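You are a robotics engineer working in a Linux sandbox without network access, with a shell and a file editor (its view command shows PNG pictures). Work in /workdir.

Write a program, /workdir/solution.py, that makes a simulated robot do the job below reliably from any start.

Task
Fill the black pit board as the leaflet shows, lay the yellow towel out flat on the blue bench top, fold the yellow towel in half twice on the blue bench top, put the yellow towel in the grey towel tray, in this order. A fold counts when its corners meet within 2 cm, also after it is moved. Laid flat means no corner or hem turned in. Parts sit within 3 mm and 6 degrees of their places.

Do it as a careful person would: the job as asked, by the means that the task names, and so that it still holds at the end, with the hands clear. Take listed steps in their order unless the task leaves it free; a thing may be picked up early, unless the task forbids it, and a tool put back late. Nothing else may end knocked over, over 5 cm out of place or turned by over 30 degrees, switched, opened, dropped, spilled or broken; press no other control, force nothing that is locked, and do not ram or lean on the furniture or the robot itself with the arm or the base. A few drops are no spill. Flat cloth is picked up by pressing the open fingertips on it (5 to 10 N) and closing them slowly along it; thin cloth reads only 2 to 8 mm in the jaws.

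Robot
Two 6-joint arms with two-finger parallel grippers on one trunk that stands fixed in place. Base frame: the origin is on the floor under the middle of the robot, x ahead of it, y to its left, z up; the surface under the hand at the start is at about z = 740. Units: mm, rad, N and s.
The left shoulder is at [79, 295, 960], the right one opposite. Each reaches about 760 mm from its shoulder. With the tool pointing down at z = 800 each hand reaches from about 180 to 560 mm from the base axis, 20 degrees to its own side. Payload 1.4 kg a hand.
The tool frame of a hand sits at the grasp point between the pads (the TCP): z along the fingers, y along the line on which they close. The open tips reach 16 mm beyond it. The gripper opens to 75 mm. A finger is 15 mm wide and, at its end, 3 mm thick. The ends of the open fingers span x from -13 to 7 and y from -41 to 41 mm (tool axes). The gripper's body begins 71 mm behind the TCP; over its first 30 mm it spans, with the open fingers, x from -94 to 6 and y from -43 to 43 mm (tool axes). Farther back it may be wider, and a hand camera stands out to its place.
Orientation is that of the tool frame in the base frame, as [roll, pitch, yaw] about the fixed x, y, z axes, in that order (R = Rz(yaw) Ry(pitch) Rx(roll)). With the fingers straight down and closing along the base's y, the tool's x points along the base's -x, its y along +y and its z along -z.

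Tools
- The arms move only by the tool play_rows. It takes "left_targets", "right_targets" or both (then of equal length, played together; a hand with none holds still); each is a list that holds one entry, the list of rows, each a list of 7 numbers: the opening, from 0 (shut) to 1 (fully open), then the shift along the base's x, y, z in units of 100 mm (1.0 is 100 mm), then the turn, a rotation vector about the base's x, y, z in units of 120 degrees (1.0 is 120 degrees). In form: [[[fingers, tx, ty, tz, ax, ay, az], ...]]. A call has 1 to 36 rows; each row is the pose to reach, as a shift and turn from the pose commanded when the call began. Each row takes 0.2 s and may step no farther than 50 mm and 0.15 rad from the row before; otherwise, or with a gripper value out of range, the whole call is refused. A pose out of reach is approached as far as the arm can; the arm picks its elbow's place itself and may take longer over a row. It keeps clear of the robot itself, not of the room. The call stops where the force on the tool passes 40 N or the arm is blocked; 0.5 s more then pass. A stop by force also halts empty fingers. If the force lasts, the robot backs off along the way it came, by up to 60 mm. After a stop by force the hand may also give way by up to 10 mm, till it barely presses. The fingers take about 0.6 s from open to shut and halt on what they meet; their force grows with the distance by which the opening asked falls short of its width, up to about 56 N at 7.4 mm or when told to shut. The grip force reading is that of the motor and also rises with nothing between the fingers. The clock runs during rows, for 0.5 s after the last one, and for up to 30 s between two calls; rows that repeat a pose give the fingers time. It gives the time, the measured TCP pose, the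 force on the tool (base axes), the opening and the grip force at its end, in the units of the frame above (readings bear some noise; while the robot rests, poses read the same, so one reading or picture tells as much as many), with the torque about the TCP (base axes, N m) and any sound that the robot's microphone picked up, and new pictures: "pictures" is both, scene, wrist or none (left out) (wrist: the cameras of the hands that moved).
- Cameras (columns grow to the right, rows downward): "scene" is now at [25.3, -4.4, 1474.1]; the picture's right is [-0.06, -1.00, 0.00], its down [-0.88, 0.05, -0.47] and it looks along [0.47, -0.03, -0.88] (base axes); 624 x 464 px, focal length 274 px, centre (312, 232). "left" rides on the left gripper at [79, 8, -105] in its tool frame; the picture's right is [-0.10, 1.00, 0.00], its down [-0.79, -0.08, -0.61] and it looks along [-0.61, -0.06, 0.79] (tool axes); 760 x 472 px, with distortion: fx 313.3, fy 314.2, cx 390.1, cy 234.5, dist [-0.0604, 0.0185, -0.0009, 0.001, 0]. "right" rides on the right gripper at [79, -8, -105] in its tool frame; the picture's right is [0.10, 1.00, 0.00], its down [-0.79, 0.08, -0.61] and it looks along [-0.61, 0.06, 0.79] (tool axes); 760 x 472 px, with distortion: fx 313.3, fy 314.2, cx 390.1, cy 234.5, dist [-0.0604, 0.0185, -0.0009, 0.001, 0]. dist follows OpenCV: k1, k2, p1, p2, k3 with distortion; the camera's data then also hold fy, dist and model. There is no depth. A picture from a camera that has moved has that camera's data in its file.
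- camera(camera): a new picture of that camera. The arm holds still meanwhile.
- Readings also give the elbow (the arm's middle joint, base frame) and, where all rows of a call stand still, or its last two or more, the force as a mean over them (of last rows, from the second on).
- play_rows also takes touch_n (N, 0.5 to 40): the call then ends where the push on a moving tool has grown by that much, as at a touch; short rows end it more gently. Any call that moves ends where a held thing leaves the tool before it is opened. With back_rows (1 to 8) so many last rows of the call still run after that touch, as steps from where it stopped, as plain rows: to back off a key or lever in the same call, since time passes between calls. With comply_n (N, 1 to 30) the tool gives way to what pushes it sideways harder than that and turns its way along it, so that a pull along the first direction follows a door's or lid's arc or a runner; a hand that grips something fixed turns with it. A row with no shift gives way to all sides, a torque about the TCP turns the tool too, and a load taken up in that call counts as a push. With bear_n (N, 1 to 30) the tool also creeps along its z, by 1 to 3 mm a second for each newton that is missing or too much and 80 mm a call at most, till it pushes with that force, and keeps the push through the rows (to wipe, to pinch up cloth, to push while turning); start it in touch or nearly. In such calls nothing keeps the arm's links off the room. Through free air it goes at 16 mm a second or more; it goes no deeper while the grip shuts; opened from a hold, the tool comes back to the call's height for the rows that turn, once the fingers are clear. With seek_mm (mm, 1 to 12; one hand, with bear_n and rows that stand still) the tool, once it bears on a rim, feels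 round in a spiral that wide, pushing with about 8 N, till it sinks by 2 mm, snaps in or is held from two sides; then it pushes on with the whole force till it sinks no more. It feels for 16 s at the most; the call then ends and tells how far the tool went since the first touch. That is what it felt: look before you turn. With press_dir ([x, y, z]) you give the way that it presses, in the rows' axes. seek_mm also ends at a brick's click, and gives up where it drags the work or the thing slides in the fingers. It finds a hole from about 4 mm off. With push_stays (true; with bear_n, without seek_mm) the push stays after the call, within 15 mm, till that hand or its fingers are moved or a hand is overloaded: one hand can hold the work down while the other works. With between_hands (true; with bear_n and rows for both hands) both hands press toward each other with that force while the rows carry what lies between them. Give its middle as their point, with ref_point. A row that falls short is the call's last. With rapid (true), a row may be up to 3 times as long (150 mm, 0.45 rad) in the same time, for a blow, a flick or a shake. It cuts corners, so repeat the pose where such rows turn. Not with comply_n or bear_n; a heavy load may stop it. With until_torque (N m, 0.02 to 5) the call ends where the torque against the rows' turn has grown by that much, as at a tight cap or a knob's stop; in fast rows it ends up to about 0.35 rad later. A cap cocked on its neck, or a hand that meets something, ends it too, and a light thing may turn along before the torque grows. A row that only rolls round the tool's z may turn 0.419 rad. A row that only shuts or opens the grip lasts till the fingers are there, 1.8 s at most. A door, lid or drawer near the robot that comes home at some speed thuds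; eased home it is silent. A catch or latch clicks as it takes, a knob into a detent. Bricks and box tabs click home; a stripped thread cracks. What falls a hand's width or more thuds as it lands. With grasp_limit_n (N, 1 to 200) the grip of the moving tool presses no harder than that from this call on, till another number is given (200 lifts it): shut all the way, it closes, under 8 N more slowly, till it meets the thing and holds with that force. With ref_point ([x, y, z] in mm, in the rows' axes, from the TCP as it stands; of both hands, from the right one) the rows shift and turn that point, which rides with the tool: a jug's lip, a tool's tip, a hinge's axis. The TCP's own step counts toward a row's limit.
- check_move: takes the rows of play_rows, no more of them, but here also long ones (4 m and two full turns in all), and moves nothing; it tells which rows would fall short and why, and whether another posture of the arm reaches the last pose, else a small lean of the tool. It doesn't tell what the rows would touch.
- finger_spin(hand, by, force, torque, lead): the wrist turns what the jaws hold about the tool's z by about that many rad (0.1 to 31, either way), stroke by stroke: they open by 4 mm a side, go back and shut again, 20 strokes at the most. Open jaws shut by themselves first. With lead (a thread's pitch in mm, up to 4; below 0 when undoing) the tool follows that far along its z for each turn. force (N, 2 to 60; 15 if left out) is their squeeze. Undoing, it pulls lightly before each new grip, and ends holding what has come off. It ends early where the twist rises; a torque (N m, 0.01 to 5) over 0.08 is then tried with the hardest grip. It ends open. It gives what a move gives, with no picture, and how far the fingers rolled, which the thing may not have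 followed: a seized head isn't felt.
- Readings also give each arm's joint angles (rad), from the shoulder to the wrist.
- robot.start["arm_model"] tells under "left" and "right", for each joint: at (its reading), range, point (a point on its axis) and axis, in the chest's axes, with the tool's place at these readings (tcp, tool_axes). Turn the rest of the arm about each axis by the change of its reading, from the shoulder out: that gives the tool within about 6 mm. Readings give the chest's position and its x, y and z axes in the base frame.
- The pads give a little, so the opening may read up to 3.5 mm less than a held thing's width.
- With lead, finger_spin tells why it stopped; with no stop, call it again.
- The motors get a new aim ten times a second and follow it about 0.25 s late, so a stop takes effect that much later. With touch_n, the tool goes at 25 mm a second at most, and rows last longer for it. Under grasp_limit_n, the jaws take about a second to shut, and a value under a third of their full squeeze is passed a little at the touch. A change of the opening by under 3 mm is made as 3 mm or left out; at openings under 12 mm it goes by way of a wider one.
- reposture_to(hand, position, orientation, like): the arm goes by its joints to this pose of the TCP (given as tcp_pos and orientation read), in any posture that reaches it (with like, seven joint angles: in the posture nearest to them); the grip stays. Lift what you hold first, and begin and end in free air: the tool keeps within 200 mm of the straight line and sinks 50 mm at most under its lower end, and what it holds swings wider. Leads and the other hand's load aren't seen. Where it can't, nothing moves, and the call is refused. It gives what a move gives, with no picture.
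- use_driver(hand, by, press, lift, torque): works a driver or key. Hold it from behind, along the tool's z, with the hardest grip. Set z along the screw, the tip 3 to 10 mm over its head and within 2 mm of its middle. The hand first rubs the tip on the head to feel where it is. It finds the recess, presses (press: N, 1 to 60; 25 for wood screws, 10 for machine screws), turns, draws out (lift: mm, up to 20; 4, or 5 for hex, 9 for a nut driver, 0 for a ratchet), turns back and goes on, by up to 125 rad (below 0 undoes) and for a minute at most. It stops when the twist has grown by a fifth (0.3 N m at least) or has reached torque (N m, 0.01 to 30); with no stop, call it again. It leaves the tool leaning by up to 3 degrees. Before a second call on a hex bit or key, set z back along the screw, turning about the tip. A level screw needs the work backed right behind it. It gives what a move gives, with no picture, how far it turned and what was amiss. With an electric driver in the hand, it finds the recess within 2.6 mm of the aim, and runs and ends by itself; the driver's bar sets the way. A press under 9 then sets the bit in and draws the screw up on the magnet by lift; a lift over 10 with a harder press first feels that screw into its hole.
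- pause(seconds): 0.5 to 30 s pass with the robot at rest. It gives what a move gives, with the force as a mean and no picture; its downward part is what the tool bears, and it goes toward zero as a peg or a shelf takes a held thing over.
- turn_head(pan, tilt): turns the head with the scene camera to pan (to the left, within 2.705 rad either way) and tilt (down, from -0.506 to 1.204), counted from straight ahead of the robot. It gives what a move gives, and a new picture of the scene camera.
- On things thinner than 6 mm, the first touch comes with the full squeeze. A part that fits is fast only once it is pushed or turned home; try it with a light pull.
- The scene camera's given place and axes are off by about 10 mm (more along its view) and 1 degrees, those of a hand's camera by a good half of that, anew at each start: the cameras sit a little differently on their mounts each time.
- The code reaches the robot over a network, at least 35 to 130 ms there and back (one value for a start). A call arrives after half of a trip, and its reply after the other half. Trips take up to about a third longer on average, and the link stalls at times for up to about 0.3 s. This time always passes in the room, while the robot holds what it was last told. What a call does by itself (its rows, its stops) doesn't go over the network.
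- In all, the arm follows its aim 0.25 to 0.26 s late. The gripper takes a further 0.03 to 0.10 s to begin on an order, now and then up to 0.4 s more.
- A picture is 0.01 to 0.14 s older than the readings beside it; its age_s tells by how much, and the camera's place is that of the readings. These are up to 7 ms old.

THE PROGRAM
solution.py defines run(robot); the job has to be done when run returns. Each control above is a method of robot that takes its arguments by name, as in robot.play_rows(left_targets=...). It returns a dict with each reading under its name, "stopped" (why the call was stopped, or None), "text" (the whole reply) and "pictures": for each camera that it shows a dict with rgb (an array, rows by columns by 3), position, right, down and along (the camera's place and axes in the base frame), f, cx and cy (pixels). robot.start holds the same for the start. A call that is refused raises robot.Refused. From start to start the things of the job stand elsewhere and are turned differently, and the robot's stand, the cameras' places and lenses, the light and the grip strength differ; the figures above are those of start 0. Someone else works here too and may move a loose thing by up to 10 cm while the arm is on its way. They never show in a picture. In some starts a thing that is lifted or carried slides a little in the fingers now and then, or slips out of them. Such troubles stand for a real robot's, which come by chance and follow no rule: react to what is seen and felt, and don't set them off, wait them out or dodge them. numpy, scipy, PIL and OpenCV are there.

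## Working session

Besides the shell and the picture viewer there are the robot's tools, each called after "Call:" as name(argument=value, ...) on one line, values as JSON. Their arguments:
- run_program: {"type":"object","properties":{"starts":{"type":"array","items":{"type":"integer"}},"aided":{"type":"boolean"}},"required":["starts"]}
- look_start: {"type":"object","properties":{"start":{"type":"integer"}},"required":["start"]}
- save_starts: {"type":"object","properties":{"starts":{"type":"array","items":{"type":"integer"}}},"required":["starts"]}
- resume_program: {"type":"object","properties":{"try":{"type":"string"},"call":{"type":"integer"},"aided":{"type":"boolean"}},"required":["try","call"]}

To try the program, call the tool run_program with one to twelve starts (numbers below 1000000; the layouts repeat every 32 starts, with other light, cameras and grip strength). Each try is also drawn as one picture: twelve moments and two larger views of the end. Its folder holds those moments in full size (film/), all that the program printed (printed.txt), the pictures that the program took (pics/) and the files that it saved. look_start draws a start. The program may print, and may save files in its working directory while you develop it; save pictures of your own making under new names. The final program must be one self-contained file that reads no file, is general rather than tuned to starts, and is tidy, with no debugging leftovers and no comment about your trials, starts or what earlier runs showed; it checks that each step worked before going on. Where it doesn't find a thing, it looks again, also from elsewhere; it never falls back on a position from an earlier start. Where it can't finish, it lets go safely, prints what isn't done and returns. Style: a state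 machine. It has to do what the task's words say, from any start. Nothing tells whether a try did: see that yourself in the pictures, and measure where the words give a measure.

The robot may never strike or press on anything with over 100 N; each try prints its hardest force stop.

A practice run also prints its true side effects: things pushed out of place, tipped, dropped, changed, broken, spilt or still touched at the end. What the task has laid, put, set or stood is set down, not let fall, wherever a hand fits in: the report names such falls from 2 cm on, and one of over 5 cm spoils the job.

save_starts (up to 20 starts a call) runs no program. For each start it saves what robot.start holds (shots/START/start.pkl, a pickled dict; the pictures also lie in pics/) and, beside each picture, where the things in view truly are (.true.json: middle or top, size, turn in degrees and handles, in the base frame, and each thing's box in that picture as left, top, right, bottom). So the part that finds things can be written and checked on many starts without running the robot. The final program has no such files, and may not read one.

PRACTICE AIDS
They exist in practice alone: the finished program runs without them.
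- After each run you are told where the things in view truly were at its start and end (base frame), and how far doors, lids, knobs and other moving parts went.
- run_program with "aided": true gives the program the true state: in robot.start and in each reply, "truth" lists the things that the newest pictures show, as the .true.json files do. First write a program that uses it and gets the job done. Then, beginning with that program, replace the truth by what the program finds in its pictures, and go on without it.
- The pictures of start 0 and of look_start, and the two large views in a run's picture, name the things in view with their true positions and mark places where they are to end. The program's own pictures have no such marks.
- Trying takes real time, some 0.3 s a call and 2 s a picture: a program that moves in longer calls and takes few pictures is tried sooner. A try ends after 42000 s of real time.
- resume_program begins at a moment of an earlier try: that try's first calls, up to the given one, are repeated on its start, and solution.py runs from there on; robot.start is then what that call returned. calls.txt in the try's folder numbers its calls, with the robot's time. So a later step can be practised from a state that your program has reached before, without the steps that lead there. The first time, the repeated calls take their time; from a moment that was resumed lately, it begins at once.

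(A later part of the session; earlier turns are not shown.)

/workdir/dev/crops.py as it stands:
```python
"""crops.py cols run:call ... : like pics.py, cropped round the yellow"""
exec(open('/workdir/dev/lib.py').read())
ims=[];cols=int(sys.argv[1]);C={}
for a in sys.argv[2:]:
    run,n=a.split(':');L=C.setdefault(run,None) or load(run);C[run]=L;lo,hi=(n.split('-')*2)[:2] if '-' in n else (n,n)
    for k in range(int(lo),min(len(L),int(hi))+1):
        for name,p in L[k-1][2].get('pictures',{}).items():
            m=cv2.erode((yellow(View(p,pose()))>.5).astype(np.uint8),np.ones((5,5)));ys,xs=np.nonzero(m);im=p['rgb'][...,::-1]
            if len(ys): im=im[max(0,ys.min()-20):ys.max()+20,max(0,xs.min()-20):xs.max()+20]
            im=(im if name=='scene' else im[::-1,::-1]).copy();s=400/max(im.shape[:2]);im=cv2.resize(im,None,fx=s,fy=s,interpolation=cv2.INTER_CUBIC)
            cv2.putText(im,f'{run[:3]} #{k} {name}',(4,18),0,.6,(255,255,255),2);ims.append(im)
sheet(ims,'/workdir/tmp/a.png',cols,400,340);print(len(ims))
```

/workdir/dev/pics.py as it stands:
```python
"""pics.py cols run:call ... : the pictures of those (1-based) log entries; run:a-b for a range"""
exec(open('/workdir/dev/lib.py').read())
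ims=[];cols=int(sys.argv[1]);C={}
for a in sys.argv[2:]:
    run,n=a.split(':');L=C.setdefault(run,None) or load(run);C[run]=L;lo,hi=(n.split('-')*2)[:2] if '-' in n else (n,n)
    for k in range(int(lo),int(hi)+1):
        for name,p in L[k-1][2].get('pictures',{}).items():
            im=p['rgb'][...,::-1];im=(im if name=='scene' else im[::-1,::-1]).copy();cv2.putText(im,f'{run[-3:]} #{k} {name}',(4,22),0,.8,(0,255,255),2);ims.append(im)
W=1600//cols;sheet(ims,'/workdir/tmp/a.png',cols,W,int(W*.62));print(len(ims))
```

```bash
cd /workdir; ls; ls src dev runs; cat dev/queue.txt; wc -l src/*
```

```text
dev
pics
runs
shots
solution.py
src
start0
tmp
dev:
build.sh
common.py
crops.py
dry.py
ex1.py
ex10.py
ex2.py
ex3.py
ex4.py
ex5.py
ex6.py
ex7.py
ex8.py
ex9.py
fake.py
hook.py
kin0.py
lab.py
lab_fold.py
lib.py
mock.py
mont.py
pics.py
pinches.py
queue.txt
show.sh
state.py
story.py
sub.py
towel_log.py
variant.py

runs:
002_start1
004_start1
005_start17
005_start2
005_start26
006_start0
007_start0
007_start1
007_start10
007_start13
007_start17
007_start20
007_start26
007_start29
007_start30
007_start6
007_start7
007_start9
008_start1
008_start2
008_start30
009_start1
009_start2
010_start1
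010_start10
010_start33
010_start43
011_start1
011_start129
011_start161
011_start193
011_start225
011_start33
011_start65
011_start97
012_start10
013_start36
013_start43
013_start59
013_start69
013_start74
014_start100
014_start101
014_start106
014_start107
014_start112
014_start123
015_start132
015_start139
015_start153
015_start170
015_start186
015_start209
015_start219
016_start1
016_start33
016_start65
017_start1
018_start1
019_start1
020_start1
021_start1
022_start1
023_start1
024_start1
025_start1
026_start1
027_start1
028_start1

src:
10_geometry.py
20_kinematics.py
30_vision.py
40_models.py
45_finding.py
47_towel_sight.py
50_arms.py
60_moving.py
70_parts.py
75_strokes.py
80_towel.py
90_job.py
folded();STOW()
   107 src/10_geometry.py
    43 src/20_kinematics.py
   257 src/30_vision.py
   166 src/40_models.py
   209 src/45_finding.py
    99 src/47_towel_sight.py
   243 src/50_arms.py
   222 src/60_moving.py
   410 src/70_parts.py
   142 src/75_strokes.py
   180 src/80_towel.py
   110 src/90_job.py
  2188 total
```

Call:
resume_program(try="028_start1", call=150, aided=true)

```text
start 1: the program ran to its end; ended at 322 s after 19 calls; force stops 0; side effects: none; picture: runs/029_start1/film.png
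truly, at the start (base frame, mm): black pit board middle [580.0, 337.0, 763.0], turned -154.0 degrees; red wheel nut middle [366.0, 477.0, 750.0], turned 8.0 degrees; red wheel nut middle [472.0, 564.0, 750.0], turned -87.0 degrees; blue wheel nut middle [356.0, 359.0, 750.0], turned 19.0 degrees; blue wheel nut middle [420.0, 636.0, 750.0], turned 39.0 degrees; wheel nut socket middle [389.0, 247.0, 761.0], turned 28.0 degrees; orange paint marker middle [355.0, -227.0, 747.0], turned 2.0 degrees; green valve tool middle [347.0, -69.0, 746.0], turned 160.0 degrees; tyre pressure tester middle [425.0, -207.0, 747.0], turned -9.0 degrees; yellow towel middle [589.0, -4.0, 759.0], its own corners [[558.0, 65.0, 743.0], [474.0, -20.0, 743.0], [722.0, -113.0, 743.0], [623.0, 96.0, 744.0]], 38% lying open; tray top [567.0, -243.0, 744.0], turned -89.0 degrees; grey towel tray middle [567.0, -243.0, 752.0], turned -89.0 degrees
truly, at the end (base frame, mm): black pit board middle [580.0, 337.0, 763.0], turned -154.0 degrees; red wheel nut middle [366.0, 477.0, 750.0], turned 8.0 degrees; red wheel nut middle [472.0, 564.0, 750.0], turned -87.0 degrees; blue wheel nut middle [356.0, 359.0, 750.0], turned 19.0 degrees; blue wheel nut middle [420.0, 636.0, 750.0], turned 39.0 degrees; wheel nut socket middle [393.0, 256.0, 761.0], turned 24.0 degrees; orange paint marker middle [355.0, -227.0, 747.0], turned 2.0 degrees; green valve tool middle [599.0, 299.0, 800.0], turned 87.0 degrees; tyre pressure tester middle [425.0, -207.0, 747.0], turned -9.0 degrees; yellow towel middle [564.0, -252.0, 757.0], its own corners [[661.0, -205.0, 753.0], [634.0, -181.0, 747.0], [644.0, -226.0, 764.0], [650.0, -202.0, 758.0]], 28% lying open; blue bench top top [648.0, 80.0, 740.0],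 turned -90.0 degrees; tray top [567.0, -243.0, 744.0], turned -89.0 degrees; grey towel tray middle [567.0, -243.0, 752.0], turned -89.0 degrees
```

```bash
cd /workdir; cat dev/show.sh; dev/show.sh 029 'start|carry|leeway|frame' 230; python dev/crops.py 4 029:3-60; cat dev/variant.py
```

```text
#!/bin/bash
# show.sh RUN [exclude-regex] [width]
sed -E 's/np\.float64\(([^)]*)\)/\1/g; s/array\(//g; s/\]\)/]/g; s/ +/ /g; s/ wheel nut//g; s/\.0([], ])/\1/g' /workdir/runs/$1/log.txt | grep -vE "${2:-^$}" | cut -c1-${3:-170}
def frame2(left):
    """origin at the lead end's free corner; n along the fold's way; u towards the first crease"""
    global O,n,u,B,LEN,WID,ORDER
    q=S.towel.quad();c=corners_now()[0];free=sorted(np.argsort([norm(c-p,axis=1).min() for p in q])[:2],key=lambda k:-q[k,1]*(1 if left else -1))
    O=q[free[0]];n=unit(q[free[1]]-O);LEN=norm(q[free[1]]-O);u=np.cross(UP,n);u*=np.sign(u@(q.mean(0)-O));WID=2*u@(q.mean(0)-O);B=np.array([n,u,UP]).T
    ORDER=sorted(range(4),key=lambda i:(round((c[i]-O)@n/300),c[i,2]*(-1 if (c[i]-O)@n<150 else 1)));say('frame',O,n,u,LEN,WID,rel())
def rel(): return ((corners_now()[0][ORDER]-O)@B).round().astype(int).tolist()
def P(s,t,h): return O+B@[s,t,h]
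def gapnow():
    c=corners_now()[0];return 'GAP %.0f flat %.0f'%(cdist(c,c).max(),cdist(c[:,:2],c[:,:2]).max())
def pinch(goals,opening,force=5,shift=None):
    for a,T in goals.items(): a.opening=opening;J.mover.way;J.rig.play({a:J.mover.way(a,shifted(T,UP*45),18,(S.heap,))},rest=1,trust=.5)
    for h in (20,12): J.rig.settle({a:shifted(T,UP*h) for a,T in goals.items()},tries=1)
    K.pinching=list(goals);J.rig.press(goals,force,5);say('pressed',[((tips_of(a)-O)@B).round() for a in goals])
    if shift is not None:
        fs=np.linspace(0,1,7)[1:];J.rig.send({a:[shifted(a.aim,f*shift) for f in fs] for a in goals},{a:opening+fs*(8-opening) for a in goals},bear_n=force,press_dir=[0,0,-1])
        for a in goals: a.opening=8
        say('swept',[(((tips_of(a)-O)@B).round(),a.width) for a in goals],rel())
    J.rig.grip({a:0 for a in goals},2,bear_n=force,press_dir=[0,0,-1]);say('shut',[(((tips_of(a)-O)@B).round(),a.width) for a in goals],rel());J.rig.lift(goals,35)
    say('lifted',[(((tips_of(a)-O)@B).round(),a.width) for a in goals],rel())
def go(paths,speed=.4,each=False,rest=0):
    N=len(next(iter(paths.values())))
    for ks in ([[k] for k in range(N)] if each else [range(N)]):
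        say('leeway',[[round(a.leeway(p[k]),2) for k in ks] for a,p in paths.items()]) if not each else None
        K.carry({a:[p[k] for k in ks] for a,p in paths.items()},speed,rest);say(' at',[((tips_of(a)-O)@B).round() for a in paths],rel())
def peek(a,target):
    o=J.mover.other(a);room=J.mover.room(a)
    for T in J.mover.viewpoints(a,target,(200,260,330),leans=(15,30,45,60)):
        if room(T)>25: J.rig.play({a:J.mover.way(a,T,20)},rest=1,trust=.5);return J.rig.hand_view(a)
def finish(opening=30):
    K.release(opening);say('released',rel(),gapnow());look('done');say('RESULT',LINE,rel(),gapnow());peek(L,corners_now()[0].mean(0))
def arc(s0,s1,top,end,ts=(35,70,110,145,180)): return [((s0+s1)/2-(s1-s0)/2*math.cos(t),top*math.sin(t)+end*t/math.pi,t/math.pi) for t in np.radians(ts)]
def X(t=60,s0=12,back=30,opening=50,l0=15,l1=42,top=95,z=7):
    restore('016_start1');frame2(False);hd=bearing(-n)
    pinch({L:tips_at(P(s0,t,z),hd,rad(l0))},opening)
    go({L:[tips_at(P(s,t,h+z),hd,rad(l0+(l1-l0)*f)) for s,h,f in arc(s0,LEN-back,top,16)]});leave([L],36)
def leave(arms,opening=26,back=45):
    J.rig.grip({a:opening for a in arms},2);say('opened',rel())
    J.rig.straight({a:shifted(a.T@pose([0,0,-back]),UP*5) for a in arms},.25);J.rig.straight({a:shifted(a.T,UP*40) for a in arms},.5);K.pinching=[]
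    say('RESULT',LINE,rel(),gapnow());look('done')
def C(t=30,d=35,opening=44,lean=30,roll=-50,top=100,z=7,end=14,anchor=0,pre=0):
    restore('016_start1');frame2(False);hd=bearing(n)-math.pi/2;c=np.array(rel());s0=c[0,0]+d-opening/2;t0=c[0,1]
    pinch({L:tips_at(P(s0,t0+t,z-opening/2*math.sin(rad(pre))),hd,rad(lean),rad(pre))},opening,shift=n*(opening/2-4) if anchor else None);assert L.width>5.5
    c=np.array(rel());s1=c[2:,0].mean()-d+7;dt=(tips_of(L)-O)@u*0+c[2:,1].mean()+t
    go({L:[tips_at(P(s,t0+t+(dt-t0-t)*f,h+z),hd,rad(lean),rad(roll*min(1,1.3*f))) for s,h,f in arc(s0,s1,top,end)]})
    J.rig.settle({L:tips_at(P(s1,dt,end+z),hd,rad(lean),rad(roll))},tries=1,speed=.3);say('aim',s1,dt,'at',((tips_of(L)-O)@B).round(),rel());leave([L])
def M(t=74,keys=((-70,100),(-150,180),(-90,158),(-20,130),(40,95),(85,52),(110,22),(130,14)),opening=50,lean=15,z=7,roll=45,hang=2):
    restore('016_start1');frame2(True);hd=bearing(n)+math.pi/2
    pinch({R:tips_at(P(LEN/2,t,z),hd,rad(lean))},opening)
    path=[tips_at(P(LEN/2+s,t,h+z),hd,rad(lean+10),rad(roll*min(1,(k+1)/2))) for k,(s,h) in enumerate(keys)]
    go({R:path[:hang]},rest=2);J.rig.head_view();go({R:path[hang:hang+2]},each=True);go({R:path[hang+2:]});finish()
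def folded():
    global O,n,u,B,ORDER
    restore('016_start1');O=np.array([480.7,-101.8,740]);n=np.array([0.,1,0]);u=np.array([-1.,0,0]);B=np.array([n,u,UP]).T;ORDER=[3,2,1,0]
def shear():
    c=corners_now()[0][ORDER];return 'rel',((c-c[2])@B).round().astype(int)[[3,0,1]].tolist(),gapnow()
def STOW(w=56,r0=17,w1=10,r1=45,out=10,lean=20,t=74,H=65,anchor=1,r2=None,lay=((-130,150),(-60,135),(-10,110),(25,75),(45,42),(52,22))):
    r2=r2 or r1;say(shear())
    sn=np.percentile(((S.towel.rim-O)@B)[abs(((S.towel.rim-O)@B)[:,1]-t)<20,0],10);say('nose',sn);hd=0
    def at(w_,r,inner): return tips_at(inner-w_/2*(n*math.cos(rad(r))+UP*math.sin(rad(r))),hd,rad(lean),rad(r))
    inner=P(sn-out+w*math.cos(rad(r0)),t,1+w*math.sin(rad(r0)));T=at(w,r0,inner);a=R
    a.opening=w;J.rig.play({a:J.mover.way(a,shifted(T,UP*45),18,(S.heap,))},rest=1,trust=.5)
    for h in (20,10): J.rig.settle({a:shifted(T,UP*h)},tries=1)
    J.rig.press([a],5,5);say('pressed',((tips_of(a)-O)@B).round(),((T[:3,3]+16.2*T[:3,2]-O)@B).round(),rel())
    fs=np.linspace(0,1,9)[1:];ws=w+fs*(w1-w);A0=a.true(a.aim)
    rows=[a.reading_at(shifted(at(x,r0+f*(r1-r0),inner if anchor else inner-n*(w-x)/2),A0[:3,3]-T[:3,3])) for f,x in zip(fs,ws)]
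    J.rig.send({a:rows},{a:ws},bear_n=5,press_dir=[0,0,-1]);a.opening=w1;say('swept',((tips_of(a)-O)@B).round(),a.width,rel(),shear())
    J.rig.grip({a:0},1);say('shut',((tips_of(a)-O)@B).round(),a.width,shear());J.rig.lift([a],35);say('lifted',((tips_of(a)-O)@B).round(),a.width,shear())
    g=S.tray.spot()[0];p0=at_height(tips_of(a),BENCH)
    keys=[(p0+25*n+UP*90,0,lean),(p0+35*n+UP*165,0,25),(g+[-20,170,170],0,35)]+[(g+[0,-s,h+4],0,35) for s,h in lay]
    path=[tips_at(p,rad(h),rad(l),rad(r2)) for p,h,l in keys]
    go({a:path[:3]},rest=1);say(shear());go({a:path[3:5]});say(shear());go({a:path[5:]});say(shear(),a.width)
    J.rig.grip({a:34},2);J.rig.straight({a:shifted(a.T@pose([0,0,-45]),UP*5)},.25);J.rig.straight({a:shifted(a.T,UP*40)},.5)
    say('STOWED',shear());look('tray');peek(R,corners_now()[0].mean(0))
exec(LINE)sed: can't read /workdir/runs/029/log.txt: No such file or directory
Traceback (most recent call last):
  File "/workdir/dev/crops.py", line 5, in <module>
    run,n=a.split(':');L=C.setdefault(run,None) or load(run);C[run]=L;lo,hi=(n.split('-')*2)[:2] if '-' in n else (n,n)
                                                   ~~~~^^^^^
  File "<string>", line 39, in load
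IndexError: list index out of range
```

View /workdir/runs/029_start1/film.png

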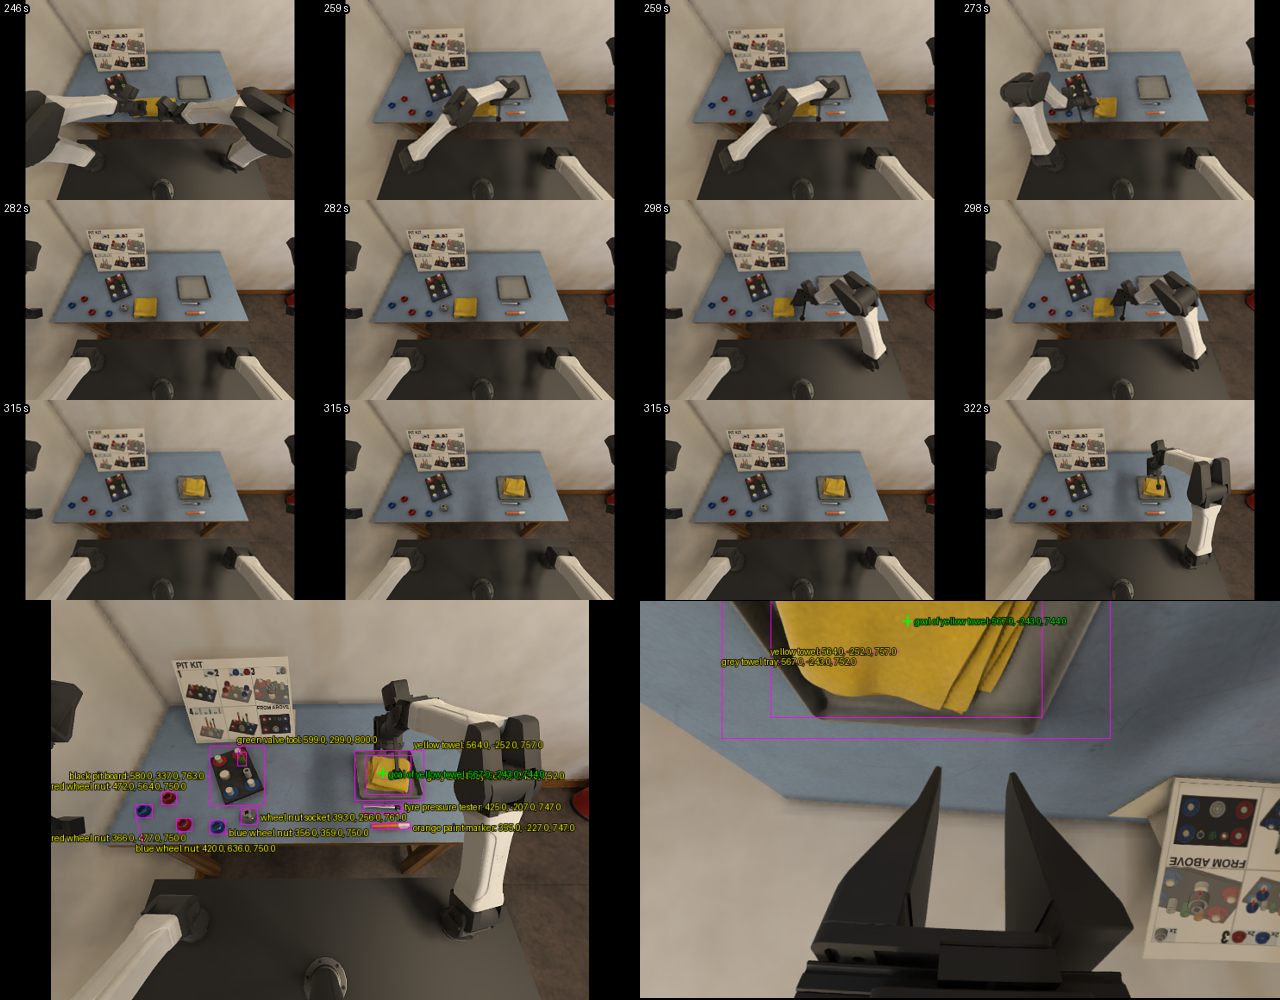

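```bash
cd /workdir; dev/show.sh 029_start1 'start|carry|leeway|frame' 230; python dev/crops.py 4 029_start1:0-60
```

```text
 331 282.3 #2 ('rel', [[7, -3, 5], [9, -1, 11], [-8, 1, 19]], 'GAP 21 flat 17')
 331 282.3 #2 nose 137.59050541128937
 371 293.2 #6 pressed [155. 68. 11.] [154. 68. 11.] [[292, 14, 14], [275, 16, 22], [283, 15, 3], [290, 12, 8]]
 407 295.4 #7 swept [181. 63. 10.] 11.6 [[304, 15, 14], [285, 15, 21], [293, 16, 3], [302, 13, 8]] ('rel', [[9, -3, 5], [11, -1, 11], [-8, -1, 18]], 'GAP 21 flat 19')
 431 296.7 #8 shut [182. 63. 11.] 8.6 ('rel', [[8, -3, 5], [11, -1, 11], [-10, -1, 18]], 'GAP 22 flat 21')
 450 297.7 #9 lifted [176. 69. 32.] 8.6 ('rel', [[7, -4, 5], [7, -3, 11], [-13, -1, 18]], 'GAP 24 flat 20')
 541 302.9 #10 at [[ 28., -70., 174.]] [[31, -134, 67], [41, -139, 103], [15, -101, 32], [12, -138, 59]]
 541 302.9 #10 ('rel', [[-3, -37, 27], [16, -33, 35], [26, -38, 71]], 'GAP 85 flat 46')
 574 305.1 #11 at [[-82., -93., 144.]] [[-74, -156, 36], [-68, -161, 72], [-54, -144, 14], [-82, -164, 29]]
 574 305.1 #11 ('rel', [[-28, -20, 15], [-20, -12, 22], [-14, -17, 58]], 'GAP 62 flat 34')
 624 307.9 #12 at [[-194., -91., 31.]] [[-102, -169, 18], [-127, -164, 23], [-81, -154, 7], [-105, -181, 12]]
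 624 307.9 #12 ('rel', [[-24, -27, 5], [-21, -15, 11], [-46, -10, 16]], 'GAP 50 flat 47') 8.6
 671 311.9 #15 STOWED ('rel', [[-24, -27, 6], [-21, -16, 11], [-45, -10, 17]], 'GAP 49 flat 46')
 689 315.3 #17 tray area 0.310 sides [167 170 170 159] flaw 12 | open 0.28 top 42 [[662, -205, 13], [635, -181, 7], [645, -226, 24], [651, -202, 18]]
4
```

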